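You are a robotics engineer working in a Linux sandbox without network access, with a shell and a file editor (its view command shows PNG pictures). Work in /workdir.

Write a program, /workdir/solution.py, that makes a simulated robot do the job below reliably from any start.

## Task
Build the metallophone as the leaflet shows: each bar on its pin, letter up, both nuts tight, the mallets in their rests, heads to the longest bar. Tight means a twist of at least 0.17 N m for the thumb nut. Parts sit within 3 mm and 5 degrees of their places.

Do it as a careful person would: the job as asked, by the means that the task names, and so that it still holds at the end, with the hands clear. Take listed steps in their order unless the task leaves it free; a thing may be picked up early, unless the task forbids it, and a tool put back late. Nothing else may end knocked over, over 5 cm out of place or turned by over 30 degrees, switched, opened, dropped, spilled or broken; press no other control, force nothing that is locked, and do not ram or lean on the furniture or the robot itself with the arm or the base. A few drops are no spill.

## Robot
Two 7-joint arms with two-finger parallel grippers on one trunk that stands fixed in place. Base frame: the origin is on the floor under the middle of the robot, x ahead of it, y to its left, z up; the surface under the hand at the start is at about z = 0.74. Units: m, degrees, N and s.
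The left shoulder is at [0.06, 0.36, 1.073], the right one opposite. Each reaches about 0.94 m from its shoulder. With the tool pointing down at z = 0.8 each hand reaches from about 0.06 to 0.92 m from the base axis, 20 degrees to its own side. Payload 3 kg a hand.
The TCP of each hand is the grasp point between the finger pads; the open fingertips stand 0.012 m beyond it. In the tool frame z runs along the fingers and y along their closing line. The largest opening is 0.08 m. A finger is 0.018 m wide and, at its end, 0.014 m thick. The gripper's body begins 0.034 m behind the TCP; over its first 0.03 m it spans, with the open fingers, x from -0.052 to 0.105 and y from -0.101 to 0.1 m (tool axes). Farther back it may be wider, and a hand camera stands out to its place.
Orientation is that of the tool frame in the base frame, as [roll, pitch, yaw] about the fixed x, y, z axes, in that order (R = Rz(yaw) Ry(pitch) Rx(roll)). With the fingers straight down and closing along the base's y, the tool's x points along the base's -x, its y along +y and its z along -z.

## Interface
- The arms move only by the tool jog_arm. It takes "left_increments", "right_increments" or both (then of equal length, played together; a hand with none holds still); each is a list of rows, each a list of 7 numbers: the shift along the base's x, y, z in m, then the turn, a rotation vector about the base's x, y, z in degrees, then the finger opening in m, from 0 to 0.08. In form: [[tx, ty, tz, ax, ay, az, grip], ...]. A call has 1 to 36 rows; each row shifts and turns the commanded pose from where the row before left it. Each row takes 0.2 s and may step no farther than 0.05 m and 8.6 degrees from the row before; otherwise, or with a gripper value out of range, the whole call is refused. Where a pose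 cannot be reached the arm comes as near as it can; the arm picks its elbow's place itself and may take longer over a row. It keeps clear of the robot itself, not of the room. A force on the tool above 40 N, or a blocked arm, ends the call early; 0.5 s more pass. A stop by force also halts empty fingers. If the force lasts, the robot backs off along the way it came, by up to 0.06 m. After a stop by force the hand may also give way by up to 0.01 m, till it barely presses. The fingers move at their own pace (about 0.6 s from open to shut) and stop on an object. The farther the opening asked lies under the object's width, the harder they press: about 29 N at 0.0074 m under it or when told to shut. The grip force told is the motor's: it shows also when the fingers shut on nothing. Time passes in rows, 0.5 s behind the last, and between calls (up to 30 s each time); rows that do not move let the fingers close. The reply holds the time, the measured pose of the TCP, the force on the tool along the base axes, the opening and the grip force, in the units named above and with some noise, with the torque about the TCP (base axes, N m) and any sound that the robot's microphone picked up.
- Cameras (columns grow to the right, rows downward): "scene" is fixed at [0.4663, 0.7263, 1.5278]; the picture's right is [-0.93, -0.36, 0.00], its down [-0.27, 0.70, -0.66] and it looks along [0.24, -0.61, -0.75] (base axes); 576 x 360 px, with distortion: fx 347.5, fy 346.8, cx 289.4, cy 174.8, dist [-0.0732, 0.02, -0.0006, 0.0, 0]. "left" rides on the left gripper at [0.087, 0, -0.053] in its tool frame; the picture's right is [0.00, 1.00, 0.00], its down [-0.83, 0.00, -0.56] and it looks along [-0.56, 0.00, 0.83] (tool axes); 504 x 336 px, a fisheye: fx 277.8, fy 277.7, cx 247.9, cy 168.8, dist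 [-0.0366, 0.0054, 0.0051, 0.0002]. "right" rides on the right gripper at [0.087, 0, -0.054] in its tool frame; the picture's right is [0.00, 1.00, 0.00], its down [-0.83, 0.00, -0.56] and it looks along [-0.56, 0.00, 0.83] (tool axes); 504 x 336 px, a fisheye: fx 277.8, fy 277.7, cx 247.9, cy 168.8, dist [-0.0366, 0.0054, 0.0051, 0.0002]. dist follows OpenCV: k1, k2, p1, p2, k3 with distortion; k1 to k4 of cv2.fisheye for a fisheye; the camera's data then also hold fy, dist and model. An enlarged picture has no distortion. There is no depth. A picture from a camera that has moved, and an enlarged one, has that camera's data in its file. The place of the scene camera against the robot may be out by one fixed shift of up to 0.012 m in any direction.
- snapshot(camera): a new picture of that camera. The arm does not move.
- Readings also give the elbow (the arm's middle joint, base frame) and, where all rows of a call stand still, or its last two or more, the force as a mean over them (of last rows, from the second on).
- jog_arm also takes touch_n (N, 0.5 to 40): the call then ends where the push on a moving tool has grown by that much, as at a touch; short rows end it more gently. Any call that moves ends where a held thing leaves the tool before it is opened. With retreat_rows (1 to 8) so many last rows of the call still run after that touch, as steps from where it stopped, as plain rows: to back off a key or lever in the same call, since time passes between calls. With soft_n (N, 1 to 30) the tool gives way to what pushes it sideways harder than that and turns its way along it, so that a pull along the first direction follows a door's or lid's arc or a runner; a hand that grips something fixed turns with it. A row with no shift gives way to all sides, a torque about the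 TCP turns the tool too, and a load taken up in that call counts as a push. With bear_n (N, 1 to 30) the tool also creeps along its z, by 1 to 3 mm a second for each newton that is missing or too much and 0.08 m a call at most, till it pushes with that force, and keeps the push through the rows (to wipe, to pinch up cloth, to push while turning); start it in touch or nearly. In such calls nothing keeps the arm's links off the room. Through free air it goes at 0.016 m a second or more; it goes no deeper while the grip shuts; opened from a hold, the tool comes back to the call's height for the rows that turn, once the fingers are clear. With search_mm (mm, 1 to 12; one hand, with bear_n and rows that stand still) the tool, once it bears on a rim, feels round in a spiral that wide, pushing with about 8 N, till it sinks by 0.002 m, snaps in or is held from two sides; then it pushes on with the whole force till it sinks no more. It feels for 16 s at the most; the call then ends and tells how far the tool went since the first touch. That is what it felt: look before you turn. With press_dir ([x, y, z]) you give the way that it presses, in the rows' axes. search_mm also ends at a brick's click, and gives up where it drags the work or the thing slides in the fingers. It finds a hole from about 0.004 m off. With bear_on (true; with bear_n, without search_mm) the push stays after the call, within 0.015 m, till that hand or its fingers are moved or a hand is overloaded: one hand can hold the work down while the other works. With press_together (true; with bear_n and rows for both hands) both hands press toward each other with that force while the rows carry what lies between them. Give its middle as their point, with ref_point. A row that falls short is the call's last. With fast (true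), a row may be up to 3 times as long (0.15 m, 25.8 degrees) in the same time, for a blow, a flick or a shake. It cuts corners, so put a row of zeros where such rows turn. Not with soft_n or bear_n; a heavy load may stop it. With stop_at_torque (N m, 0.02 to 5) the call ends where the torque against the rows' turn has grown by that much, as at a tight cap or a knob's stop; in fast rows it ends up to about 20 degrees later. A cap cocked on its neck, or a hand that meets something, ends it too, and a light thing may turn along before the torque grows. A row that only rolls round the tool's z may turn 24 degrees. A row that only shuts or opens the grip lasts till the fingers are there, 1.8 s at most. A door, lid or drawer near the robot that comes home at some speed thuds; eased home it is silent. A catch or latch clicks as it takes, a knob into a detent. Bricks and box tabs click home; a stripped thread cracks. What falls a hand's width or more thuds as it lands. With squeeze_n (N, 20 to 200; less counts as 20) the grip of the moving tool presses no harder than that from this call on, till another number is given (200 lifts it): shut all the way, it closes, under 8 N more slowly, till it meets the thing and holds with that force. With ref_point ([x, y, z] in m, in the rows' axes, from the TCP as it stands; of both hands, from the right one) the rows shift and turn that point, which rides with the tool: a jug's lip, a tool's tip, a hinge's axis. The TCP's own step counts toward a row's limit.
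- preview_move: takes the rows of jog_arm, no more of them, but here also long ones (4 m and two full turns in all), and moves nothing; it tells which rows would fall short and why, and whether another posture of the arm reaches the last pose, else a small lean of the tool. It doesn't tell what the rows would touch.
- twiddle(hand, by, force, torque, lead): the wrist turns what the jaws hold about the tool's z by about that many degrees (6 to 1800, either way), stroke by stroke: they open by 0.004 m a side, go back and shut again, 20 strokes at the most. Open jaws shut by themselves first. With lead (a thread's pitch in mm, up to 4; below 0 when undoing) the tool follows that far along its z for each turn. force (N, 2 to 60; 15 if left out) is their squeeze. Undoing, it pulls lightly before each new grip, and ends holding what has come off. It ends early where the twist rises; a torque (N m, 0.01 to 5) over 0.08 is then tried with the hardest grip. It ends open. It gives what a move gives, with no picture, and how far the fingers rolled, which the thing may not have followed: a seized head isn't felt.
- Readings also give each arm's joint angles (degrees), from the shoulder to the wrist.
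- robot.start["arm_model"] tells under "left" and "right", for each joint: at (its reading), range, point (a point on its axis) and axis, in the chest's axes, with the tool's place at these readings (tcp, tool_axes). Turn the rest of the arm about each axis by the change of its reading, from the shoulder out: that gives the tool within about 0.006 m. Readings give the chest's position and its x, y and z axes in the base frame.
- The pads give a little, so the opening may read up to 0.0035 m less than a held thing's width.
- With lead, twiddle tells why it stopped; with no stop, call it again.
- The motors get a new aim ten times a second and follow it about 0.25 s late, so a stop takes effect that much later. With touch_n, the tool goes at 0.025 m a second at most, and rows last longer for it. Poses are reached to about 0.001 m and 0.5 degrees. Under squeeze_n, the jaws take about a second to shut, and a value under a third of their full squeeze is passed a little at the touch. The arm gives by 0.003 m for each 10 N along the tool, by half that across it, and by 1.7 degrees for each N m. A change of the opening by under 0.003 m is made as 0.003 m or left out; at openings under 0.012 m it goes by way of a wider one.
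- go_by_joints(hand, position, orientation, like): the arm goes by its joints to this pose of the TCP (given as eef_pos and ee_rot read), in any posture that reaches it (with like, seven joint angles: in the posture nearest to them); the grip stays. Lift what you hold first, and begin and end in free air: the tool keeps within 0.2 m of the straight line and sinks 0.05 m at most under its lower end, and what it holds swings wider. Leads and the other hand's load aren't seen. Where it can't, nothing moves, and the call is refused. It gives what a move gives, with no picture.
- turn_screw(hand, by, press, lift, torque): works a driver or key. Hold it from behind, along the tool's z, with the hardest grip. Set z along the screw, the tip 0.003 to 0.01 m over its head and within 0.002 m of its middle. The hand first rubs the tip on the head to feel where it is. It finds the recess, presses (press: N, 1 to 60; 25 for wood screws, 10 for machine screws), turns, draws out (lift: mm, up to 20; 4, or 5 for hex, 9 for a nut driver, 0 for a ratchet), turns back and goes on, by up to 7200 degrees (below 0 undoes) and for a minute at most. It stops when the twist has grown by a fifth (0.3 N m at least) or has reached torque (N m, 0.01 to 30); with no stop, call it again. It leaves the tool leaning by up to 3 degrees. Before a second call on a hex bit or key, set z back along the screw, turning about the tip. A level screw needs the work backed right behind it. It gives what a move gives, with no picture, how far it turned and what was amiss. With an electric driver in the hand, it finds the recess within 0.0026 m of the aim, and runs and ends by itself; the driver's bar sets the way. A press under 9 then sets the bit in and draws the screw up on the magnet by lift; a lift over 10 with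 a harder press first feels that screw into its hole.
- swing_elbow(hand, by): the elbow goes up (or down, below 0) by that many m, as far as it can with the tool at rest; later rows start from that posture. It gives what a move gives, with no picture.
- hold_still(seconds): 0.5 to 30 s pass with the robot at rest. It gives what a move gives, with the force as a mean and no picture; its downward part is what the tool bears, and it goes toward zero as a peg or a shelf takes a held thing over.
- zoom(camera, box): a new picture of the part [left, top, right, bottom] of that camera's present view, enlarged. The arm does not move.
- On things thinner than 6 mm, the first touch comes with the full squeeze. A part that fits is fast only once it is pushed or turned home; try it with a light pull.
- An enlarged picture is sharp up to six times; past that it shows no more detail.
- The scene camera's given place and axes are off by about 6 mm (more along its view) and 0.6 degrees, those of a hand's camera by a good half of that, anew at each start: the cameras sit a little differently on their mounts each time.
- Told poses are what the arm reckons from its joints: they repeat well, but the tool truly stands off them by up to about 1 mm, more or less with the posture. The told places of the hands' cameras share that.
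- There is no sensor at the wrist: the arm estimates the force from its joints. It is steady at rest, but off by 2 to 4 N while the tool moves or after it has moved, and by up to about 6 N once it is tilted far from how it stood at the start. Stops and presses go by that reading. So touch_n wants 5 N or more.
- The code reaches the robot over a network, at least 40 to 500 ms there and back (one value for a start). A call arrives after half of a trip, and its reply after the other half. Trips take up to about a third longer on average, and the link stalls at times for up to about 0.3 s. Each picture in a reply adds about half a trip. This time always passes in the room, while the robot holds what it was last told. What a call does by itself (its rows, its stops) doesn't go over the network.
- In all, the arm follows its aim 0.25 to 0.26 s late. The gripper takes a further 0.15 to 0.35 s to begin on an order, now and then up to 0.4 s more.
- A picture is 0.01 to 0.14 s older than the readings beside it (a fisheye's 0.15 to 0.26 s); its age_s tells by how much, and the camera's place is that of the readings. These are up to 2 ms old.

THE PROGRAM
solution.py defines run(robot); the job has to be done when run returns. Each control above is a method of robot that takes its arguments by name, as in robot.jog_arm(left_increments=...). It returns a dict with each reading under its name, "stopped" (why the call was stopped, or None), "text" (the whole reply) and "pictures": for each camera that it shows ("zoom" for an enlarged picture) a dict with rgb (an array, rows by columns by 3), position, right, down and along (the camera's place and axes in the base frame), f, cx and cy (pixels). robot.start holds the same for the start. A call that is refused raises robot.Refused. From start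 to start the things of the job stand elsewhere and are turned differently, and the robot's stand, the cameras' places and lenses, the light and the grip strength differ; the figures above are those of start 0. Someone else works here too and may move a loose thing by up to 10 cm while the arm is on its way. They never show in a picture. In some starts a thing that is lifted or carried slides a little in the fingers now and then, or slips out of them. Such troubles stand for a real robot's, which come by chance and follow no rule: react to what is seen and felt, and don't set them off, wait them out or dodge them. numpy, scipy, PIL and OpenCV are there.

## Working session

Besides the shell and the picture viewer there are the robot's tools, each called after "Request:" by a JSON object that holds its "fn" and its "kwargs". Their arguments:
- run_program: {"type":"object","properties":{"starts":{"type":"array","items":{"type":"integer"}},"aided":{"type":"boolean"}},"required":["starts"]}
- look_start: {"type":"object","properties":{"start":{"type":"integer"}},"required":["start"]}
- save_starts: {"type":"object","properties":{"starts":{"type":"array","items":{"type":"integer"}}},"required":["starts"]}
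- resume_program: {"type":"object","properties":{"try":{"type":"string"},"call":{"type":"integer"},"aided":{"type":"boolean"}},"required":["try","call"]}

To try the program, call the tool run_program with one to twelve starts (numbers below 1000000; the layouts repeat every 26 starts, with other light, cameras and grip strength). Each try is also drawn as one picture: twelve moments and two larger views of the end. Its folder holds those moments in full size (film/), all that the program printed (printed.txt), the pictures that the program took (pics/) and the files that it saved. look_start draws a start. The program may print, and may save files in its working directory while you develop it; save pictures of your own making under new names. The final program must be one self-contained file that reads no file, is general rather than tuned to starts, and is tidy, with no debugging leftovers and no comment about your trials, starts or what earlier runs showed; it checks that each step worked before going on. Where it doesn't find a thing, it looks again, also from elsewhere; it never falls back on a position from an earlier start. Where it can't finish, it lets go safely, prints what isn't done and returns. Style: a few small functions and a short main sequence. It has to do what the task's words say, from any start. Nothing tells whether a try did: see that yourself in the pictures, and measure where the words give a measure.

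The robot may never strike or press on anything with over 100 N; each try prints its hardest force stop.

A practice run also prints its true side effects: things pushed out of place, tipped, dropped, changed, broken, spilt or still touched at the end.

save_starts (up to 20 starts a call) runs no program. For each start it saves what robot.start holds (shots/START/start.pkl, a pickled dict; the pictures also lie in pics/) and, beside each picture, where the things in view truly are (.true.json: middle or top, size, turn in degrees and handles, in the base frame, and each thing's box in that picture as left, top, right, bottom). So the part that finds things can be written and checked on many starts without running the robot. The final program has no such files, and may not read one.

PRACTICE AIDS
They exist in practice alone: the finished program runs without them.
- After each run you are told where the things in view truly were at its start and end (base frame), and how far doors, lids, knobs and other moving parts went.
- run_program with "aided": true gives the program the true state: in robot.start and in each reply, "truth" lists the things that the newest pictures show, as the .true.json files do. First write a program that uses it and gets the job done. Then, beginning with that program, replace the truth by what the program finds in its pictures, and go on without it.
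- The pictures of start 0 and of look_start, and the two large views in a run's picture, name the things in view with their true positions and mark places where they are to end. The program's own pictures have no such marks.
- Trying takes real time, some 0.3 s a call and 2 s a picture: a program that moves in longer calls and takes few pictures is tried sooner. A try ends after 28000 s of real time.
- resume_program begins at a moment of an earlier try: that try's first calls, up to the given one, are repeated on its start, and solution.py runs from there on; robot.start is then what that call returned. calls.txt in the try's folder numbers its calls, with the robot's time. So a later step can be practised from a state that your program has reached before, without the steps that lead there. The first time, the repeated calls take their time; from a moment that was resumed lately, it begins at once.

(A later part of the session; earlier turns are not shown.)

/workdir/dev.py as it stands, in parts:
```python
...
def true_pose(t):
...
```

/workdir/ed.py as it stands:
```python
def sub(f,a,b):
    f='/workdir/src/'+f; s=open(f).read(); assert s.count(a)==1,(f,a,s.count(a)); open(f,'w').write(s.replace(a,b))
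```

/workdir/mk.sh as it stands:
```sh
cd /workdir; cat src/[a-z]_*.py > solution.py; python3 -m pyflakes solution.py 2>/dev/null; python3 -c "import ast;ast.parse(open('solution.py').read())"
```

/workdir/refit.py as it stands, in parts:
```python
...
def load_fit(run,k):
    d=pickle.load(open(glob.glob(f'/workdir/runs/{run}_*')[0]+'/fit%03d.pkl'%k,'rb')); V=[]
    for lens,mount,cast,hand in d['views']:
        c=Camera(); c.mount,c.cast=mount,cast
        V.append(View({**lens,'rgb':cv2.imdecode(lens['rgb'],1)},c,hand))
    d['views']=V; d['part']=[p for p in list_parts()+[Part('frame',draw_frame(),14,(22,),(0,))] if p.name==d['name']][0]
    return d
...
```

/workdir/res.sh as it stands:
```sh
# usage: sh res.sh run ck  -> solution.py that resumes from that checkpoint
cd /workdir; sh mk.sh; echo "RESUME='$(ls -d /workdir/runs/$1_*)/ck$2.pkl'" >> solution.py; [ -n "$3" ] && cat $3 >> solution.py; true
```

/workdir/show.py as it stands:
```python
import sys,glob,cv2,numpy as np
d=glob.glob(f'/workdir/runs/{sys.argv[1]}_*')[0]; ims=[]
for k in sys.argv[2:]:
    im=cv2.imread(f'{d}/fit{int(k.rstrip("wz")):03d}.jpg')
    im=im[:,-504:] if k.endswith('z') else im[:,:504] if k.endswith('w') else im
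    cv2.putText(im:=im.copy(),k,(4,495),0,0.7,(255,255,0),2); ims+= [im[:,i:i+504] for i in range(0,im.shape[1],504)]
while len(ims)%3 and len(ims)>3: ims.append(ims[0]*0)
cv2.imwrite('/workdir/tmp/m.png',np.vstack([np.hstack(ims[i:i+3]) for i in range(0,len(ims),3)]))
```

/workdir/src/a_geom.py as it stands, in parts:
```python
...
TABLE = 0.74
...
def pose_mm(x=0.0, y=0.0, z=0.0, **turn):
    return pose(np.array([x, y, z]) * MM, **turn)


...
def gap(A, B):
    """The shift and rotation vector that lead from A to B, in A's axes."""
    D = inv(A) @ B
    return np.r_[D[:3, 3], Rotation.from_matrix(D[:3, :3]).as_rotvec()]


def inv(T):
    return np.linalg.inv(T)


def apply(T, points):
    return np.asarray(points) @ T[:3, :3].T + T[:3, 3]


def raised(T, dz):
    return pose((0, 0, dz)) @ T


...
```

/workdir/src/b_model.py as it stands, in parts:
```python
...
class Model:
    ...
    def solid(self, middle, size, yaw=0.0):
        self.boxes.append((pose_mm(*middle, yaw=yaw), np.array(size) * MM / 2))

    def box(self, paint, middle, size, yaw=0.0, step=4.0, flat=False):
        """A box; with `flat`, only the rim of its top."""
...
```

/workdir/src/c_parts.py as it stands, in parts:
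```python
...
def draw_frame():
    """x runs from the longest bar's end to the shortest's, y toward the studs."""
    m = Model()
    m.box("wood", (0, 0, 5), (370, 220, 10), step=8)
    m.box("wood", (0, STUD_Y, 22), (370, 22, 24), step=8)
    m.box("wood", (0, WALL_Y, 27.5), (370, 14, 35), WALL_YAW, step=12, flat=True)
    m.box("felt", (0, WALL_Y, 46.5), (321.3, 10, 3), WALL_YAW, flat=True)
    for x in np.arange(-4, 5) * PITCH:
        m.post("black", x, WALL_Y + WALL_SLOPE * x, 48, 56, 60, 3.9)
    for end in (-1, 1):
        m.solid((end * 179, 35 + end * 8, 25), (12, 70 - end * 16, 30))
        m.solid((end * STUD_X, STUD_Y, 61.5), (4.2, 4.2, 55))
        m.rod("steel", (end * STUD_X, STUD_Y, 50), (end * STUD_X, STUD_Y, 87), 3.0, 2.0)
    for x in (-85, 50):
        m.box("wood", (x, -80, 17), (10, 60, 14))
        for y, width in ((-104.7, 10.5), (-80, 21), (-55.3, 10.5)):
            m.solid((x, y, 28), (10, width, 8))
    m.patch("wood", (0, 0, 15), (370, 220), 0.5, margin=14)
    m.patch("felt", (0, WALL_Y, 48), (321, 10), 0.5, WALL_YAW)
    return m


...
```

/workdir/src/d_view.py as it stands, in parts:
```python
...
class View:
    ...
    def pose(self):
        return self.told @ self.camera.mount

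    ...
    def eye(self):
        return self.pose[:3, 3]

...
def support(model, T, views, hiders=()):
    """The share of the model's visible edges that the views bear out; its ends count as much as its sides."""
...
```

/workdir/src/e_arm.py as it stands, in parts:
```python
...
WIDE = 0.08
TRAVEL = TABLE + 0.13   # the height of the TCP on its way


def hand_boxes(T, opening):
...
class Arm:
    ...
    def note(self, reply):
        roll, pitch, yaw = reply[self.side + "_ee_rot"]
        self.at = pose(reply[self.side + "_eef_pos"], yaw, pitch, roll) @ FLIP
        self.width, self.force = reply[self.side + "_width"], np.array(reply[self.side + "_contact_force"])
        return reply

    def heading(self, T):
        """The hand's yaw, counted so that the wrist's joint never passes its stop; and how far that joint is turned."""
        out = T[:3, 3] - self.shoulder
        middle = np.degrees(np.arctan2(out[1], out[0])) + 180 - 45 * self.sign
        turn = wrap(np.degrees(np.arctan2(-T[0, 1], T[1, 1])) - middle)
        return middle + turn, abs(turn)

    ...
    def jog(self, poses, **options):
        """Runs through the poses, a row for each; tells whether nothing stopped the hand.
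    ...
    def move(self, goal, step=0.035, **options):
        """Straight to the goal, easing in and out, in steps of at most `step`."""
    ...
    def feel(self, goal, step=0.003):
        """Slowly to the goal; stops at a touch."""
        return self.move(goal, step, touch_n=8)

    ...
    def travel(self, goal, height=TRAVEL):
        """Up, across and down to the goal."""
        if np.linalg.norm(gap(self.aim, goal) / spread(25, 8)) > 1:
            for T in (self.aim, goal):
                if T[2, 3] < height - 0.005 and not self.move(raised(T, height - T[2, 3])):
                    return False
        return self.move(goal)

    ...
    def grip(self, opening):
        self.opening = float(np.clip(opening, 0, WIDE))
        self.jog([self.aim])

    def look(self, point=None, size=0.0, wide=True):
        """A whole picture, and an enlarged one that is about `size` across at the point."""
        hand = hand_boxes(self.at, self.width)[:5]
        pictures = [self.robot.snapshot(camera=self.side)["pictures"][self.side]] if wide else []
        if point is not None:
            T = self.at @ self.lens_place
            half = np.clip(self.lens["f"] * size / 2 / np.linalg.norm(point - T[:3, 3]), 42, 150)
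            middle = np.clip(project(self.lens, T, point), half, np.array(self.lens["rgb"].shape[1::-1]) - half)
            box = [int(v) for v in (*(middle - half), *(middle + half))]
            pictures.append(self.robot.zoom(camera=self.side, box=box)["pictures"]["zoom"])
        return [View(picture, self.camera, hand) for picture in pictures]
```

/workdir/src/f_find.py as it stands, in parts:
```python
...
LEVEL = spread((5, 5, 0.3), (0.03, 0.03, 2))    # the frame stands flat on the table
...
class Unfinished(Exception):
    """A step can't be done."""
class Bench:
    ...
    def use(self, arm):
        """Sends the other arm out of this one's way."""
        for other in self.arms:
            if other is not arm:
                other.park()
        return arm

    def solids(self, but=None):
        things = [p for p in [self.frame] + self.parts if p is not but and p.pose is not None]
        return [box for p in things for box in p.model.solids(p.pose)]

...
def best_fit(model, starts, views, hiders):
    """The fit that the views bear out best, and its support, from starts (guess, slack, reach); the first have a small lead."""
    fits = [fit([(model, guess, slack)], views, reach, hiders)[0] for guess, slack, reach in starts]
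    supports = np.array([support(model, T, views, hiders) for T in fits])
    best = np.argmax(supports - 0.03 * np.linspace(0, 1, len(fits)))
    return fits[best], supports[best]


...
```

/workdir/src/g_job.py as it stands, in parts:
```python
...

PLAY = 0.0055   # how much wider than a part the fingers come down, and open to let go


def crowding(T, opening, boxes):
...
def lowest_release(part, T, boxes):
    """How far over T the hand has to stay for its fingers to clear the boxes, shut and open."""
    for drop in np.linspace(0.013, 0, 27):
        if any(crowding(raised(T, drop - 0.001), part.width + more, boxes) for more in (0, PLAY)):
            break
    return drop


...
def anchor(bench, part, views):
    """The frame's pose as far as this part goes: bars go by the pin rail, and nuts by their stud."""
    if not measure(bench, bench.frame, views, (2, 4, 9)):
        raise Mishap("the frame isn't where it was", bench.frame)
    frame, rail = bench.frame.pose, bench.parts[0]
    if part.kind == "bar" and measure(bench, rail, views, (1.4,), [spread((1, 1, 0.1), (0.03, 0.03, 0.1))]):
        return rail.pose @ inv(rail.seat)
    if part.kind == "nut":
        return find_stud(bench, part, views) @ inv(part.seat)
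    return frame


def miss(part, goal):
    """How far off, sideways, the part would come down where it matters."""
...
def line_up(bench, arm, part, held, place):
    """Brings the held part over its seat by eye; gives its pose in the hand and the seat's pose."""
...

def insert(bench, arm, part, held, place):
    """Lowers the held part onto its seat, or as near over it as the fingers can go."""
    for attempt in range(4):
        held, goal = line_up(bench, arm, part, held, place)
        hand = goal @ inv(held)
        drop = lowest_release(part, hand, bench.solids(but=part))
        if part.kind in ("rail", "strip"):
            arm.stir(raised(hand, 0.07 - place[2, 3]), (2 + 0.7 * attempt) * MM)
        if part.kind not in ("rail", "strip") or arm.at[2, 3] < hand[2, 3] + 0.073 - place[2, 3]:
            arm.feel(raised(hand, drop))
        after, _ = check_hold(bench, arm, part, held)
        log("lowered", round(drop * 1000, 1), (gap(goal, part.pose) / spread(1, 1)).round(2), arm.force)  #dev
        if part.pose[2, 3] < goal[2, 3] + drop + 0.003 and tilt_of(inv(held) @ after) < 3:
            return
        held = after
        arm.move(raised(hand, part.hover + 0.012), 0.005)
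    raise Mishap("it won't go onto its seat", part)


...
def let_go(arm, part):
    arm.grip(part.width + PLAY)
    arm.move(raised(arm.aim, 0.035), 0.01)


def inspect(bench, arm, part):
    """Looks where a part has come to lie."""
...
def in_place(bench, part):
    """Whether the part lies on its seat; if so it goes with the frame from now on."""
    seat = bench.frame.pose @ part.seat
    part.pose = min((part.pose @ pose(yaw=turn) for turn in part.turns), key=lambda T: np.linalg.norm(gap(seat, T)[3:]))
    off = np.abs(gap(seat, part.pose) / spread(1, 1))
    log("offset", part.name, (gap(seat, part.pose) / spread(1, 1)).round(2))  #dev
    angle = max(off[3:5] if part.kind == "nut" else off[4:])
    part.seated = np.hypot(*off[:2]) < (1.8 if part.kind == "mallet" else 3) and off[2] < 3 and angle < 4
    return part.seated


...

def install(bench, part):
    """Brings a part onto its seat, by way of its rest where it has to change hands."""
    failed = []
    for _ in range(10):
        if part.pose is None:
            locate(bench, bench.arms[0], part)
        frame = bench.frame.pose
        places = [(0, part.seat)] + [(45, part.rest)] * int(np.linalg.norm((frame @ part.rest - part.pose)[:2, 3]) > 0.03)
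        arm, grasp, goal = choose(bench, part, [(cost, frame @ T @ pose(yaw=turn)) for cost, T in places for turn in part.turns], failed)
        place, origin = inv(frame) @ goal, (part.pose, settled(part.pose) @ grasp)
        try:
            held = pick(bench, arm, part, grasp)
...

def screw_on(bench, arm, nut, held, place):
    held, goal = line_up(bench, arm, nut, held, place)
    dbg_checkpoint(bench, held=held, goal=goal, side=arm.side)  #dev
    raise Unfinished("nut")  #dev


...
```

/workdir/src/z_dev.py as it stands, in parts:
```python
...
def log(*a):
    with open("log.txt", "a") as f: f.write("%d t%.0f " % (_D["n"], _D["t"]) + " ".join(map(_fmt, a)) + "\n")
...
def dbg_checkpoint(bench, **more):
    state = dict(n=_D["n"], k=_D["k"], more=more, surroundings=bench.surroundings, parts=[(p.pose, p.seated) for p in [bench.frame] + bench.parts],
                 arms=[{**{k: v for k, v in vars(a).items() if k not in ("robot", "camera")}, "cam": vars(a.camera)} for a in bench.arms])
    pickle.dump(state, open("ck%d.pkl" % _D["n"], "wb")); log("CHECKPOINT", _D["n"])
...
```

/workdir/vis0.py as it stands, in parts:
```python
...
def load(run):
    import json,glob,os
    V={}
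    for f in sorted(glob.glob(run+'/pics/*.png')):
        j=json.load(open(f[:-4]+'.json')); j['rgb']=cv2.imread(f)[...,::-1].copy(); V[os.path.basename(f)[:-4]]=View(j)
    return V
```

```bash
cd /workdir && cat > tmp/e.py <<'EOF'
from ed import sub
sub('e_arm.py','''        self.width, self.force = reply[self.side + "_width"], np.array(reply[self.side + "_contact_force"])
''','''        self.width, self.twist = reply[self.side + "_width"], reply[self.side + "_torque"][2]
        self.force = np.array(reply[self.side + "_contact_force"])  #dev
''')
sub('e_arm.py','''    def look(self, point=None''','''    def twiddle(self, degrees):
        """Runs a nut down, and ends open; tells whether the twist stopped it."""
        reply = self.note(self.robot.twiddle(hand=self.side, by=degrees, lead=1.0, torque=TWIST))
        self.aim, self.opening = self.at, self.width
        return bool(reply["stopped"])

    def look(self, point=None''')
sub('e_arm.py','''TRAVEL = TABLE + 0.13   # the height of the TCP on its way
''','''TRAVEL = TABLE + 0.13   # the height of the TCP on its way
TWIST = 0.26            # N m; what the nuts are tightened to, with room for the error of the reading
''')
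sub('g_job.py','''        drop = lowest_release(part, hand, bench.solids(but=part))
''','''        drop = THREAD if part.kind == "nut" else lowest_release(part, hand, bench.solids(but=part))
''')
sub('g_job.py','''PLAY = 0.0055   # how much wider than a part the fingers come down, and open to let go
''','''PLAY = 0.0055   # how much wider than a part the fingers come down, and open to let go
THREAD = 0.0058  # how far over its seat a nut's thread takes
''')
sub('g_job.py','''                if part.kind == "nut":
                    screw_on(bench, arm, part, held, place)
                else:
                    insert(bench, arm, part, held, place)
                let_go(arm, part)
''','''                insert(bench, arm, part, held, place)
                if part.kind == "nut":
                    arm.twiddle(1500)
                let_go(arm, part)
''')
sub('g_job.py','''    part.seated = np.hypot(*off[:2]) < (1.8 if part.kind == "mallet" else 3) and off[2] < 3 and angle < 4
''','''    part.seated = np.hypot(*off[:2]) < (1.8 if part.kind == "mallet" else 3) and off[2] < (8 if part.kind == "nut" else 3) and angle < 4
''')
sub('g_job.py','''def screw_on(bench, arm, nut, held, place):
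    held, goal = line_up(bench, arm, nut, held, place)
    dbg_checkpoint(bench, held=held, goal=goal, side=arm.side)  #dev
    raise Unfinished("nut")  #dev
''','''def stands_twist(arm):
    """Turns the nut on by small steps in the hardest grip, till the mean of the readings shows it tight."""
    arm.grip(0)
    twists = [0.0] * 4
    while len(twists) < 24 and np.mean(twists[-4:]) < TWIST:
        arm.jog([arm.aim @ pose(yaw=-2)])
        twists.append(arm.twist)
    log("twists", twists[4:], arm.width)  #dev
    return np.mean(twists[-4:]) >= TWIST


def tighten(bench, nut):
    """Runs a nut that is on its thread down onto the strip."""
    for _ in range(5):
        arm = min(bench.arms, key=lambda a: np.linalg.norm(a.shoulder - nut.pose[:3, 3]))
        bench.use(arm).opening = nut.width + 2 * PLAY
        hand = pose((*nut.pose[:2, 3], (bench.frame.pose @ nut.seat)[2, 3] + 0.016), arm.easy_yaw(nut.pose) + 20)
        arm.travel(raised(hand, 0.02))
        arm.feel(hand)
        arm.twiddle(900)
        arm.move(hand)
        tight = stands_twist(arm)
        let_go(arm, nut)
        inspect(bench, arm, nut)
        if tight and in_place(bench, nut) and abs(gap(bench.frame.pose @ nut.seat, nut.pose)[2]) < 0.002:
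            return
    raise Unfinished("a thumb nut isn't tight")
''')
sub('g_job.py','''                install(bench, part)
''','''                install(bench, part)
                if part.kind == "nut":
                    tighten(bench, part)
''')
sub('e_arm.py','''    def heading(self, T):
        """The hand's yaw, counted so that the wrist's joint never passes its stop; and how far that joint is turned."""
        out = T[:3, 3] - self.shoulder
        middle = np.degrees(np.arctan2(out[1], out[0])) + 180 - 45 * self.sign
        turn =''','''    def easy_yaw(self, T):
        """The hand's yaw at T that leaves the wrist's joint in the middle of its range."""
        out = T[:3, 3] - self.shoulder
        return np.degrees(np.arctan2(out[1], out[0])) + 180 - 45 * self.sign

    def heading(self, T):
        """The hand's yaw, counted so that the wrist's joint never passes its stop; and how far that joint is turned."""
        middle = self.easy_yaw(T)
        turn =''')
EOF
PYTHONPATH=. python3 tmp/e.py; sh res.sh 020 498
```

```text
(no output)
```

Request:
{"fn": "resume_program", "kwargs": {"try": "020_start19", "call": 498, "aided": true}}

```text
start 19: the program ran to its end; ended at 1489 s after 312 calls; force stops 0; side effects: none; picture: runs/024_start19/film.png
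truly, at the start (base frame, m): metallophone frame middle [0.736, 0.079, 0.784], turned -84.0 degrees; pin rail middle [0.765, 0.438, 0.77], turned 0.0 degrees; keeper strip middle [0.754, -0.287, 0.759], turned 1.0 degrees; red tone bar middle [0.845, -0.174, 0.757], turned -89.0 degrees; orange tone bar middle [0.673, 0.385, 0.757], turned -90.0 degrees; yellow tone bar middle [0.858, 0.327, 0.757], turned -90.0 degrees; green tone bar middle [0.66, -0.235, 0.757], turned -89.0 degrees; teal tone bar middle [0.858, 0.385, 0.757], turned -90.0 degrees; blue tone bar middle [0.659, -0.177, 0.757], turned -89.0 degrees; purple tone bar middle [0.673, 0.327, 0.757], turned -90.0 degrees; white tone bar middle [0.845, -0.232, 0.757], turned -89.0 degrees; mallet middle [0.765, 0.483, 0.758], turned 180.0 degrees; mallet middle [0.754, -0.332, 0.758], turned -179.0 degrees; thumb nut middle [0.608, 0.481, 0.751], turned 180.0 degrees; thumb nut middle [0.597, -0.332, 0.751], turned -179.0 degrees; pin rail tray middle [0.765, 0.403, 0.749], turned -90.0 degrees
truly, at the end (base frame, m): metallophone frame middle [0.68, 0.076, 0.784], turned -90.0 degrees; pin rail middle [0.752, 0.077, 0.79], turned -90.0 degrees; keeper strip middle [0.752, 0.077, 0.812], turned 90.0 degrees; red tone bar middle [0.71, 0.21, 0.791], turned -89.0 degrees; orange tone bar middle [0.712, 0.173, 0.791], turned -91.0 degrees; yellow tone bar middle [0.715, 0.134, 0.791], turned -89.0 degrees; green tone bar middle [0.716, 0.096, 0.791], turned -90.0 degrees; teal tone bar middle [0.718, 0.058, 0.791], turned -89.0 degrees; blue tone bar middle [0.72, 0.02, 0.791], turned -90.0 degrees; purple tone bar middle [0.722, -0.017, 0.791], turned -91.0 degrees; white tone bar middle [0.844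, -0.234, 0.757], turned -88.0 degrees; mallet middle [0.615, 0.074, 0.768], turned -90.0 degrees; mallet middle [0.585, 0.077, 0.768], turned -90.0 degrees; thumb nut middle [0.751, 0.247, 0.823], turned 155.0 degrees; thumb nut middle [0.752, -0.093, 0.823], turned 150.0 degrees; pin rail tray middle [0.765, 0.409, 0.749], turned -90.0 degrees
```

```bash
cd /workdir && cut -c1-200 runs/024_*/log.txt
```

```text
498 t0 ===== thumb nut
498 t0 CHECKPOINT 498
498 t0 choose thumb nut 1 left [0.0 0.0 13.5|0.0 0.0 90.0] [754.5 247.7 817.0|-0.0 -0.0 -0.4]
502 t778   fit#131 thumb nut 0.79 [608.4 485.9 744.0|-0.5 0.2 -0.0] d (0.3 5.5 -0.3 -0.5 0.2 -0) err (-0.5 -1.1 -0.5) tilt 0
507 t783   fit#132 thumb nut 0.81 [608.3 485.6 743.6|-0.8 0.2 -0.0] d (-0.1 -0.2 -0.3 -0.3 -0 0) err (-0.7 -1.3 -0.9) tilt 0
510 t788 gripped 0.0243 [0.3 0.6 -13.6|-0.8 -0.0 -90.2] (-0.2 -0.6 0.1 0.2 0 0.2) (0.3 -1.7 0.6)
515 t794   fit#133 thumb nut 0.77 [753.5 247.3 852.9|-0.1 -0.2 -0.3] d (-0.4 0 -0.6 -0.1 -0.3 0) err (-0.5 -1.7 -1.6) tilt 0
515 t794 held [0.3 0.4 -14.2|-0.1 -0.3 -90.0]
515 t794   fit#134 frame 0.51 [682.1 79.2 740.0|0.0 -0.0 -89.9] d (-1.1 0.8 0 0 -0 0.5) err (2.1 2.2 0.5) tilt 0
515 t794 stud 1.0 (1.87 -2.1 -0) [751.7 247.5 817.0|0.0 -0.0 -89.9]
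515 t794 align 1.76 (1.76 -0.2 35.88 -0.08 -0.18 -0.39)
518 t797   fit#135 thumb nut 0.82 [751.7 247.5 839.1|-0.1 -0.2 -0.3] d (-0.1 0 0.6 -0.1 -0.1 -0) err (-0.3 -1.5 -1.4) tilt 0
518 t797 held [0.3 0.5 -13.6|-0.1 -0.3 -90.0]
518 t797   fit#136 frame 0.55 [682.0 79.2 740.0|0.0 -0.0 -89.9] d (0 -0.2 -0.1 0 -0 -0) err (2 2.2 0.5) tilt 0
518 t797 stud 0.99 (1.92 -2.01 0) [751.8 247.4 817.0|0.0 -0.0 -89.9]
518 t797 align 0.16 (-0.08 0.14 22.15 -0.14 -0.23 -0.35)
519 t801 STOP jog_arm stopped in row 8 (left hand): the force on the tool changed by as much as was asked; the c
521 t801   fit#137 thumb nut 0.81 [752.0 247.8 827.6|-0.4 -0.3 -0.3] d (-0.2 0.1 -0.1 -0.2 -0.1 0) err (-1 -1.2 -0.9) tilt 0
521 t801 held [0.5 0.7 -13.7|-0.4 -0.4 -90.0]
521 t801 lowered 5.8 (0.2 0.39 10.61 -0.37 -0.31 -0.35) (1.2 -0.5 0.7)
524 t804   fit#138 thumb nut 0.79 [751.9 247.8 850.6|0.1 -0.1 0.2] d (0 0 0.2 -0 0 0) err (-0.1 -1.2 -0.9) tilt 0
524 t804 held [0.5 0.6 -13.6|-0.4 -0.4 -90.0]
524 t804   fit#139 frame 0.54 [681.3 76.3 739.9|0.0 -0.0 -89.5] d (2.9 -0.7 -0 0 0 0.4) err (1.3 -0.7 0.4) tilt 0
524 t804 stud 0.99 (-0.46 -0.01 -0) [751.8 247.4 816.9|0.0 -0.0 -89.5]
524 t804 align 0.39 (0.12 0.36 33.72 0.11 -0.09 -0.3)
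527 t807   fit#140 thumb nut 0.79 [750.9 247.6 838.9|0.1 0.0 0.7] d (0.2 -0 0.2 -0 0.1 -0) err (-0.1 -0.4 -1.6) tilt 0
527 t807 held [0.5 0.5 -13.3|-0.4 -0.3 -90.0]
527 t807   fit#141 frame 0.52 [681.2 76.4 739.8|0.0 -0.0 -89.6] d (-0.1 -0.1 -0.1 0 -0 -0.1) err (1.2 -0.6 0.3) tilt 0
527 t807 stud 0.9 (-0.19 -0.07 -0) [751.8 247.2 816.8|0.0 -0.0 -89.6]
527 t807 align 0.97 (-0.87 0.41 22.08 0.1 0.05 0.27)
531 t811   fit#142 thumb nut 0.82 [751.8 247.0 838.6|0.1 -0.2 0.7] d (-0.2 0 0.1 -0 -0.2 0) err (-0.2 -1 -0.9) tilt 0
531 t811 held [0.5 0.7 -13.2|-0.4 -0.5 -90.0]
531 t811   fit#143 frame 0.52 [680.5 76.3 739.7|0.0 -0.0 -89.8] d (0.1 -0.7 -0.2 0 -0 -0.2) err (0.4 -0.6 0.2) tilt 0
531 t811 stud 0.87 (-0.38 -0.09 -0) [751.7 247.0 816.6|0.0 -0.0 -89.8]
531 t811 align 0.14 (0.14 -0.01 21.96 0.08 -0.14 0.48)
534 t815   fit#144 thumb nut 0.79 [751.4 246.5 821.7|-0.1 -0.1 0.3] d (0.1 0 -0.2 -0 -0 -0) err (-0.6 -0.5 -0.8) tilt 0
534 t815 held [0.5 0.6 -13.4|-0.5 -0.5 -90.0]
534 t815 lowered 5.8 (-0.3 -0.5 5.09 -0.06 -0.07 0.08) (4 -2.4 1.8)
535 t879 TEXT twiddle fingers rolled: 1040.0 / strokes: 7
540 t883   fit#145 frame 0.71 [680.4 76.3 739.6|0.0 -0.0 -89.9] d (0 -0 -0 0 -0 -0.1) err (0.4 -0.7 0.1) tilt 0
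540 t883   fit#146 thumb nut 0.82 [751.9 246.9 818.7|-0.1 0.4 0.2] d (0.1 0.3 2.1 -0.1 0.4 -0) err (-0.1 -0.1 -1.8) tilt 0
540 t883 offset thumb nut (-0.47 -0.25 2.13 -0.39 -0.1 0.12)
544 t948 TEXT twiddle fingers rolled: 900.0 / strokes: 6
566 t972 twists [0.01 0.03 0.07 0.13 0.14 -0.02 0.0 0.04 0.06 0.06 0.02 0.07 0.06 0.01 0.06 0.12 0.15 0.11 0.07 -0.03] 0.0224
571 t976   fit#147 frame 0.51 [680.2 76.0 739.5|0.0 -0.0 -89.9] d (0.3 -0.3 -0.1 0 -0 0) err (0.2 -1 -0) tilt 0
571 t976   fit#148 thumb nut 0.8 [751.3 246.1 816.1|-0.2 -0.5 -89.7] d (0.6 -0.1 -2.6 0.1 -0.4 -0) err (-0.7 -0.9 -1.4) tilt 0
575 t1009 STOP twiddle the twist at the wrist rose to the torque asked for
575 t1009 TEXT twiddle fingers rolled: 156.0 / strokes: 4
585 t1022 twists [0.1 -0.01 -0.07 -0.06 0.13 0.4 0.27 0.49] 0.0224
590 t1026   fit#149 frame 0.54 [680.0 77.2 739.5|0.0 -0.0 -89.6] d (-1.3 -0.2 -0 0 0 0.2) err (0.9 1.2 -0) tilt 0
590 t1026   fit#150 thumb nut 0.74 [750.8 245.9 815.9|0.0 -0.5 -89.5] d (1.7 0.3 -0.1 0.3 0.1 -0) err (-0.2 -1 -0.6) tilt 0
590 t1026 offset thumb nut (1.79 -0.06 -0.53 0.02 -0.46 0.12)
590 t1026 ===== thumb nut
590 t1026 CHECKPOINT 590
590 t1026 choose thumb nut 1 right [0.0 0.0 13.5|0.0 0.0 -90.0] [753.0 -92.3 816.5|-0.0 -0.0 0.4]
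595 t1037   fit#151 thumb nut 0.83 [596.4 -333.6 745.1|-0.4 -0.1 -0.0] d (-0.3 -1.4 0.5 -0.4 0 0) err (0.4 0.4 0.6) tilt 0
600 t1041   fit#152 thumb nut 0.81 [596.5 -334.2 745.8|-0.6 -0.0 -0.0] d (0 -0.5 0.7 -0.3 0.1 0) err (0.5 -0.1 1.3) tilt 0
603 t1046 gripped 0.0243 [0.3 0.3 -13.6|-0.6 -0.1 90.1] (-0.3 -0.3 0.1 -0.1 0 -0.1) (0.4 0.1 1.6)
608 t1052   fit#153 thumb nut 0.8 [753.1 -92.2 852.4|0.1 -0.0 0.3] d (0.1 0.1 -0.1 -0.1 0.1 -0) err (0.1 -0.2 0.9) tilt 0
608 t1052 held [0.2 0.1 -13.7|-0.1 0.1 90.0]
608 t1052   fit#154 frame 0.63 [681.9 77.8 739.6|0.0 -0.0 -90.6] d (-0.6 1.9 0.1 -0 -0 -1) err (2.9 1.8 0.1) tilt 0
608 t1052 stud 0.76 (-0.86 0.15 0) [752.2 -92.1 816.6|0.0 -0.0 -90.6]
608 t1052 align 0.84 (0.84 -0.12 35.79 0.13 0.02 0.9)
611 t1055   fit#155 thumb nut 0.8 [753.2 -92.2 838.2|-0.1 0.1 -0.6] d (0.2 0.2 -0.3 -0.2 0.1 -0) err (0.2 -0.2 0.7) tilt 0
611 t1055 held [0.0 0.4 -14.0|-0.3 0.2 90.0]
611 t1055   fit#156 frame 0.68 [681.8 78.1 739.7|0.0 -0.0 -90.6] d (-0.3 -0.1 0.1 -0 0 -0) err (2.8 2.1 0.2) tilt 0
611 t1055 stud 0.86 (-0.66 0.3 0) [752.3 -92.0 816.7|0.0 -0.0 -90.6]
611 t1055 align 0.93 (0.92 -0.19 21.51 -0.09 0.11 0.01)
615 t1059   fit#157 thumb nut 0.8 [752.2 -92.5 838.8|-0.1 0.0 -0.6] d (-0.1 0 -0.2 -0 -0.1 -0) err (0.2 0.5 0.3) tilt 0
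615 t1059 held [0.0 0.3 -14.2|-0.3 0.1 90.0]
615 t1059   fit#158 frame 0.66 [681.7 77.5 739.7|0.0 -0.0 -90.6] d (0.6 -0.1 0 -0 -0 0) err (2.7 1.5 0.2) tilt 0
615 t1059 stud 0.9 (-0.9 0.11 -0) [752.2 -92.3 816.7|0.0 -0.0 -90.6]
615 t1059 align 0.21 (0.03 -0.21 22.07 -0.1 0.02 -0.04)
616 t1063 STOP jog_arm stopped in row 8 (right hand): the force on the tool changed by as much as was asked; the 
618 t1063   fit#159 thumb nut 0.83 [752.1 -92.8 823.4|-0.3 -0.0 -0.6] d (-0.1 0 0.3 -0 -0 -0) err (0.1 0.2 0.9) tilt 0
618 t1063 held [-0.0 0.2 -13.9|-0.4 0.1 90.0]
618 t1063 lowered 5.8 (-0.04 -0.59 6.63 -0.25 -0.02 -0.04) (0.1 0.2 2.8)
619 t1128 TEXT twiddle fingers rolled: 1080.0 / strokes: 7
624 t1132   fit#160 frame 0.68 [681.3 77.4 739.7|0.0 -0.0 -90.5] d (0.1 -0.5 0 0 -0 0.1) err (2.3 1.4 0.2) tilt 0
624 t1132   fit#161 thumb nut 0.74 [752.2 -93.1 819.3|-0.2 -0.1 -0.6] d (0.2 0.1 2.6 -0.2 -0.1 0) err (0.2 -0 -0.2) tilt 0
624 t1132 offset thumb nut (-0.05 0.34 2.52 0.08 -0.18 -0.11)
628 t1197 TEXT twiddle fingers rolled: 900.0 / strokes: 6
650 t1221 twists [0.03 0.03 0.04 0.11 0.13 0.07 0.08 0.03 0.05 -0.01 -0.04 -0.01 0.0 -0.04 -0.05 -0.08 -0.02 0.0 -0.01 -0.01] 0.0239
655 t1226   fit#162 frame 0.49 [681.0 78.1 739.7|0.0 -0.0 -90.2] d (-0.7 -0.3 -0 0 0 0.3) err (0.9 2.1 0.2) tilt 0
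655 t1226   fit#163 thumb nut 0.75 [752.1 -93.0 818.1|-0.3 -0.1 -90.3] d (1 -0.5 -1.2 -0.4 0.1 -0) err (0.2 -0 0.6) tilt 0
659 t1259 STOP twiddle the twist at the wrist rose to the torque asked for
659 t1259 TEXT twiddle fingers rolled: 149.0 / strokes: 4
664 t1267 twists [0.34 0.41 0.49] 0.0224
669 t1272   fit#164 frame 0.65 [680.8 77.5 739.7|0.0 -0.0 -90.2] d (0.6 -0.1 0 0 0 -0) err (0.8 1.5 0.2) tilt 0
669 t1272   fit#165 thumb nut 0.86 [752.3 -93.5 817.6|-0.6 -0.5 -90.3] d (-0.1 0.2 -0.5 -0.3 -0.5 -0) err (0.3 -0.5 1.1) tilt 0
669 t1272 offset thumb nut (0.79 0.04 0.83 -0.63 -0.51 -0.11)
669 t1272 ===== mallet
669 t1272 CHECKPOINT 669
669 t1272 choose mallet 7 left [-10.0 0.0 2.0|0.0 0.0 0.0] [615.8 77.7 767.7|-0.0 0.0 89.8]
677 t1291   fit#166 mallet 0.87 [766.0 489.7 757.3|0.0 -0.3 0.3] d (1.8 6.9 1.4 0 -0.1 0.3) err (0 -0.3 -0.7) tilt 9
682 t1296   fit#167 mallet 0.79 [767.9 490.1 756.6|0.0 0.7 0.2] d (1.9 0.4 -0.7 0 0.9 -0) err (1.9 0.1 -1.4) tilt 9
685 t1301 gripped 0.0072 [10.1 0.0 -1.5|-0.1 0.8 -0.2] (-0.1 -0 -0.5 0.1 -0.1 0.2) (-0.7 -1.2 1.9)
691 t1310   fit#168 mallet 0.91 [615.6 77.7 795.9|-0.2 0.0 89.5] d (0 0.2 0.3 -0 0 -0.1) err (-0.4 1.7 -0.1) tilt 10
691 t1310 held [10.1 0.2 -1.2|-0.0 0.0 -0.1]
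691 t1310   fit#169 frame 0.65 [679.7 75.6 739.7|0.0 -0.0 -89.9] d (1.9 -1.1 -0 0 -0 0.3) err (-0.3 -0.4 0.2) tilt 0
691 t1310 align 2.82 (2.2 -0.94 28.19 -0.18 -0.01 -0.56)
694 t1312   fit#170 mallet 0.89 [614.4 75.3 782.0|-0.2 -0.0 90.0] d (-0 0.5 0.3 -0 -0 0) err (-0.6 1.3 0) tilt 10
694 t1312 held [10.1 0.8 -1.0|-0.0 -0.0 -0.0]
694 t1312   fit#171 frame 0.63 [679.8 75.9 739.7|0.0 -0.0 -89.7] d (-0.3 0 0 0 -0 0.2) err (-0.3 -0.1 0.2) tilt 0
694 t1312 align 0.67 (-0.29 0.31 14.32 -0.18 -0.03 -0.33)
697 t1316   fit#172 mallet 0.88 [614.5 75.7 768.0|-0.1 -0.2 90.4] d (-0 -0.2 -0.2 -0 0 -0.1) err (-0.5 1.7 -1) tilt 9
697 t1316 held [10.1 0.5 -1.2|0.0 -0.0 -0.1]
697 t1316 lowered 0.0 (0.11 0.27 0.31 -0.08 -0.22 0.11) (1.5 1 1.1)
706 t1324   fit#173 frame 0.64 [679.3 75.6 739.6|0.0 -0.0 -89.7] d (0.3 -0.5 -0.2 0 0 0) err (-0.7 -0.4 0.1) tilt 0
706 t1324   fit#174 mallet 0.75 [614.5 73.9 768.2|-0.0 -0.5 90.4] d (-1.7 0.2 0.5 -0 -0.5 0.1) err (-0.5 -0.1 0.2) tilt 9
706 t1324 offset mallet (-1.38 -0.24 0.68 -0.03 -0.49 0.09)
706 t1324 ===== mallet
706 t1324 CHECKPOINT 706
706 t1324 choose mallet 55 right [-10.0 0.0 8.5|0.0 0.0 180.0] [584.3 75.1 767.5|-0.0 0.0 90.3]
714 t1338   fit#175 mallet 0.79 [756.2 -335.1 755.2|0.0 0.1 0.3] d (2.1 -1.5 0.2 0 -0.2 -0.1) err (2.2 0.9 -2.8) tilt 9
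719 t1342   fit#176 mallet 0.76 [756.1 -335.1 757.3|0.0 1.2 0.2] d (-0.2 0 2 -0 1 -0.1) err (2.1 0.9 -0.7) tilt 9
722 t1348 gripped 0.0068 [-9.4 0.3 -9.0|0.1 1.1 -179.9] (-0.6 -0.3 0.5 0.1 -0.1 -0.1) (2.1 -0.3 1.6)
728 t1357   fit#177 mallet 0.85 [584.3 74.3 794.9|-0.0 0.2 90.1] d (-0 -0.3 -0.2 0 0.2 -0.4) err (0.3 2.3 -2.1) tilt 10
728 t1357 held [-9.4 0.3 -9.2|-0.0 0.2 179.6]
728 t1357   fit#178 frame 0.5 [680.3 80.5 739.6|0.0 -0.0 -90.3] d (-4.9 1 0 -0 -0 -0.6) err (0.2 4.5 0.1) tilt 0
728 t1357 align 6.9 (-6.74 0.9 27.36 0.02 0.23 0.4)
731 t1359   fit#179 mallet 0.74 [585.4 81.1 781.1|0.0 -0.2 89.7] d (0 -0.4 -0.4 -0 0 0.1) err (-0.6 2.1 -1.9) tilt 10
731 t1359 held [-9.4 0.7 -9.6|-0.0 0.3 179.7]
731 t1359   fit#180 frame 0.37 [680.6 80.2 739.6|0.0 -0.0 -90.6] d (0.3 0.4 0 0 -0 -0.3) err (0.6 4.2 0.1) tilt 0
731 t1359 MISHAP mallet the frame isn't where it was
742 t1381 recognise frame 0.55 None
756 t1408 recognise frame 0.55 None
770 t1440 recognise frame 0.55 [678.9 76.7 739.4|-0.0 0.0 -89.7]
770 t1440 choose mallet 19 right [-25.0 0.0 2.0|0.0 0.0 180.0] [583.9 76.1 767.4|0.0 -0.0 90.3]
777 t1453   fit#181 mallet 0.75 [753.9 -334.4 758.9|-0.0 0.5 0.0] d (-2.2 0.7 1.6 -0 -0.7 -0.2) err (-0.1 0.6 0.9) tilt 9
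782 t1458   fit#182 mallet 0.75 [754.3 -334.5 757.9|-0.0 0.4 -0.2] d (0.4 -0.1 -1 0 -0.1 -0.2) err (0.3 0.5 -0.1) tilt 9
785 t1463 gripped 0.0068 [-25.3 0.2 -2.6|-0.1 0.2 179.7] (0.3 -0.1 0.6 -0.1 -0.1 0.3) (0.8 -1.3 1.6)
791 t1472   fit#183 mallet 0.84 [583.6 76.4 794.4|0.0 -0.0 90.0] d (0 -0.3 -0.4 0 0.1 -0.3) err (-0.4 1.4 -0.6) tilt 10
791 t1472 held [-25.3 0.3 -2.9|-0.0 0.1 179.7]
791 t1472   fit#184 frame 0.49 [680.0 76.4 739.4|-0.0 0.0 -90.2] d (0.2 1.2 0 -0 0 -0.5) err (0 0.4 -0.1) tilt 0
791 t1472 align 1.65 (-0.33 1.4 26.95 -0 -0.04 0.14)
794 t1474   fit#185 mallet 0.82 [585.3 76.2 781.4|0.0 -0.1 89.9] d (-0 -0.3 -0.2 -0 -0 0) err (0.3 1.2 -0.6) tilt 10
794 t1474 held [-25.3 0.6 -3.1|-0.0 0.0 179.7]
794 t1474   fit#186 frame 0.55 [680.6 76.9 739.5|-0.0 0.0 -90.4] d (-0.5 0.5 0 -0 0 -0.3) err (0.6 0.9 -0) tilt 0
794 t1474 align 1.69 (-1.51 0.28 13.94 -0 -0.06 0.32)
798 t1477   fit#187 mallet 0.86 [585.2 77.5 782.3|0.0 -0.1 89.3] d (-0 0.1 0.2 -0 -0 -0.1) err (0.2 0.5 -0.7) tilt 10
798 t1477 held [-25.2 0.4 -3.0|-0.0 0.0 179.6]
798 t1477   fit#188 frame 0.59 [680.7 76.8 739.5|-0.0 0.0 -90.6] d (0.2 0.1 0 -0 0 -0.2) err (0.7 0.8 -0) tilt 0
798 t1477 align 0.67 (-0.31 0.52 14.81 -0 -0.06 -0.08)
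801 t1480   fit#189 mallet 0.89 [585.5 77.6 767.9|0.0 -0.1 89.3] d (-0 0.3 0.4 -0 -0 0) err (0.5 0.6 -0.1) tilt 10
801 t1480 held [-25.3 0.1 -2.5|-0.0 0.0 179.6]
801 t1480 lowered 0.0 (-0.2 0.22 0.45 -0 -0.06 -0.08) (1.4 1.4 1)
810 t1489   fit#190 frame 0.41 [679.9 76.4 739.5|-0.0 -0.0 -90.2] d (0.4 -0.7 -0 -0 -0 0.4) err (-0.1 0.4 -0) tilt 0
810 t1489   fit#191 mallet 0.76 [585.7 77.5 767.0|0.0 0.2 89.4] d (-0.2 -0 -0.4 -0 0.2 -0) err (0.7 0.5 -1) tilt 9
810 t1489 offset mallet (0.82 -0.78 -0.43 0 0.23 -0.45)
810 t1489 END real 398
```

```bash
cd /workdir && python3 show.py 024 178 180 190 
```

```text
(no output)
```

View /workdir/tmp/m.png

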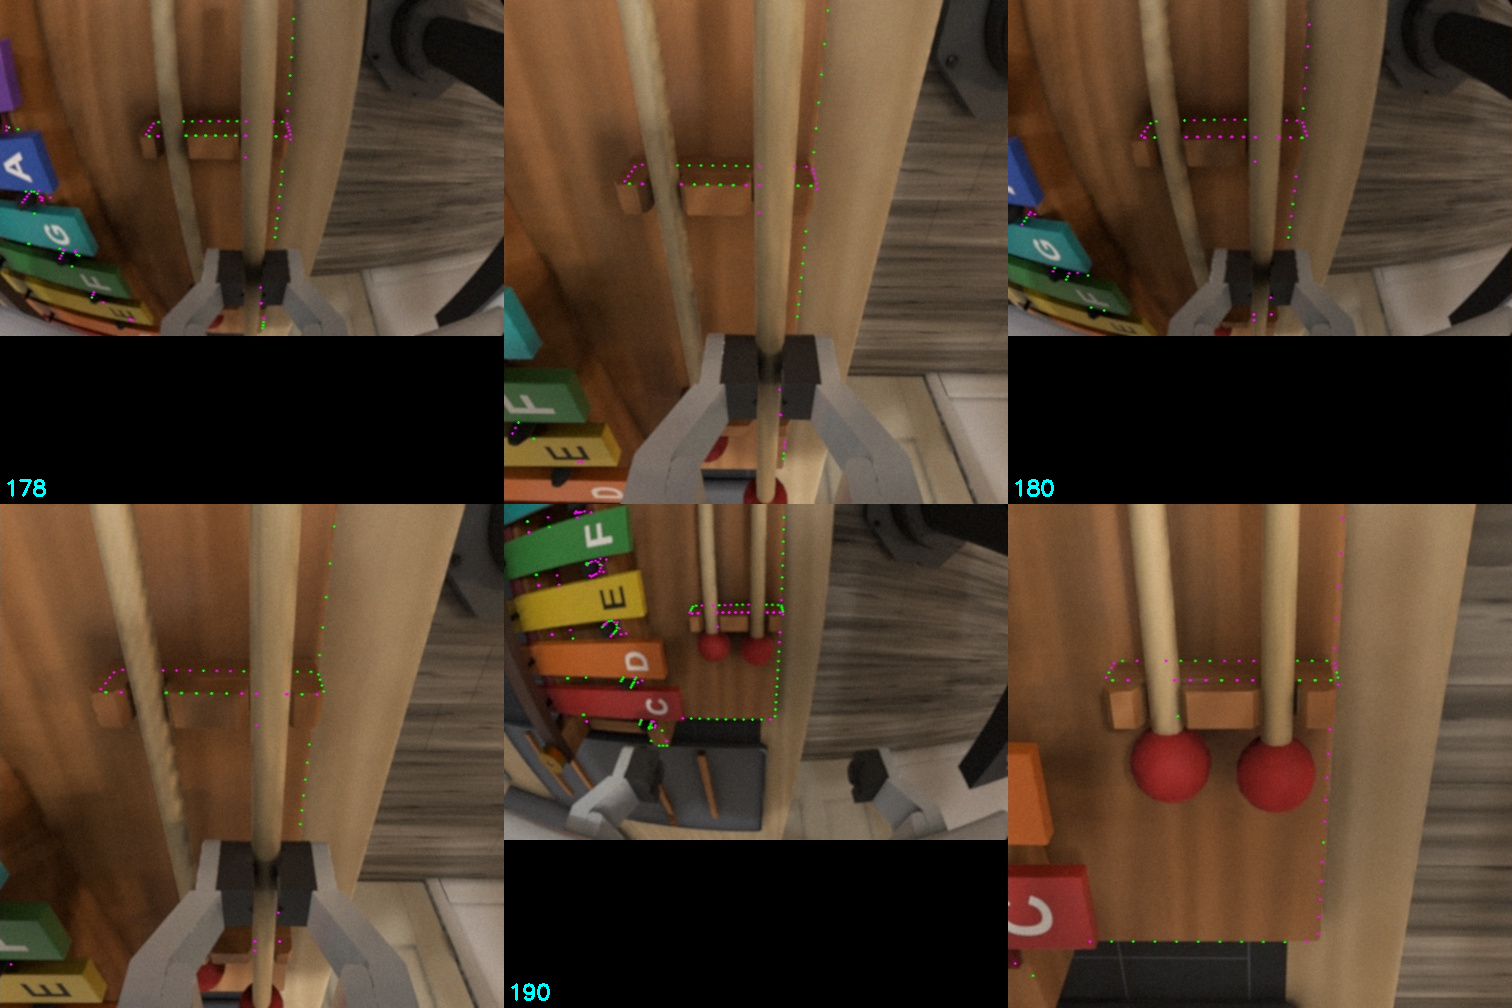

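```bash
cd /workdir && cat > t_frame.py <<'EOF'
from refit import *
rng=np.random.default_rng(0); rows=[]
for f in sorted(glob.glob('runs/01[89]*/fit*.pkl')+glob.glob('runs/02[04]*/fit*.pkl')):
    d=pickle.load(open(f,'rb'))
    if d['name']!='frame': continue
    run,k=f.split('/')[1][:3],int(f[-7:-4])
    if run in('018','019') and k%2: continue
    d=load_fit(run,k); p=d['part']; t=[t for t in d['truth'] if 'frame' in t['name']]
    if not t: continue
    F=true_pose(t[0])[1]
    if abs(F[2,3]-.74)>.002: continue
    G=F@pose_mm(*rng.normal(0,1.2,2),yaw=rng.normal(0,.3))
    T,s=best_fit(p.model,[(G,LEVEL,r) for r in (2,4,9)],d['views'],d['hiders'])
    # error near where the camera looks
    v=d['views'][-1]; c=v.eye+v.pose[:3,2]*(v.eye[2]-.78)/-v.pose[2,2]; q=apply(inv(F),c)
    e=(apply(T,q)-c)*1000
    rows.append((run,k,s,*e[:2],support(p.model,F,d['views'],d['hiders'])))
R=np.array([r[2:] for r in rows]); E=np.hypot(R[:,1],R[:,2])
print(len(R),'support min/10%%/med %.2f %.2f %.2f'%(R[:,0].min(),np.percentile(R[:,0],10),np.median(R[:,0])),'err med %.2f 90%% %.2f max %.2f'%(np.median(E),np.percentile(E,90),E.max()))
for r in sorted(rows,key=lambda r:r[2])[:6]+sorted(rows,key=lambda r:-np.hypot(r[3],r[4]))[:6]: print(r[0],r[1],np.round(r[2:],2))
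EOF
python3 t_frame.py
cat > tmp/e.py <<'EOF'
from ed import sub
sub('c_parts.py','''        m.box("wood", (x, -80, 17), (10, 60, 14))
        for y, width in ((-104.7, 10.5), (-80, 21), (-55.3, 10.5)):
            m.solid((x, y, 28), (10, width, 8))
''','''        m.box("wood", (x, -80, 21), (10, 60, 22), step=6)
        for y, width in ((-104.7, 10.5), (-80, 21), (-55.3, 10.5)):
            m.box("wood", (x, y, 28), (10, width, 8), flat=True)
''')
EOF
PYTHONPATH=. python3 tmp/e.py; python3 t_frame.py
```

```text
47 support min/10%/med 0.39 0.50 0.62 err med 0.76 90% 2.44 max 6.91
024 180 [0.39 0.12 5.24 0.33]
024 190 [0.4  0.11 0.34 0.42]
024 162 [0.49 0.41 1.86 0.44]
020 134 [ 0.5  -0.36 -0.34  0.42]
024 184 [0.5  0.35 6.9  0.41]
024 178 [0.51 0.01 5.02 0.26]
024 184 [0.5  0.35 6.9  0.41]
024 180 [0.39 0.12 5.24 0.33]
024 178 [0.51 0.01 5.02 0.26]
020 129 [0.56 2.48 0.54 0.28]
024 136 [ 0.52 -0.16  2.48  0.39]
024 143 [ 0.57 -0.26  2.4   0.43]
47 support min/10%/med 0.38 0.46 0.59 err med 0.76 90% 1.98 max 2.44
024 180 [0.38 0.13 0.72 0.26]
020 134 [ 0.41 -0.3  -0.29  0.44]
024 139 [ 0.42 -0.03 -0.36  0.4 ]
024 134 [ 0.43 -0.26 -0.62  0.46]
020 136 [0.45 0.22 2.43 0.4 ]
024 190 [0.47 1.28 0.42 0.44]
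020 136 [0.45 0.22 2.43 0.4 ]
024 143 [ 0.51 -0.26  2.39  0.44]
024 136 [ 0.49 -0.18  2.33  0.42]
020 129 [0.57 2.16 0.51 0.28]
024 156 [0.58 1.18 1.64 0.26]
024 162 [0.51 0.39 1.92 0.46]
```

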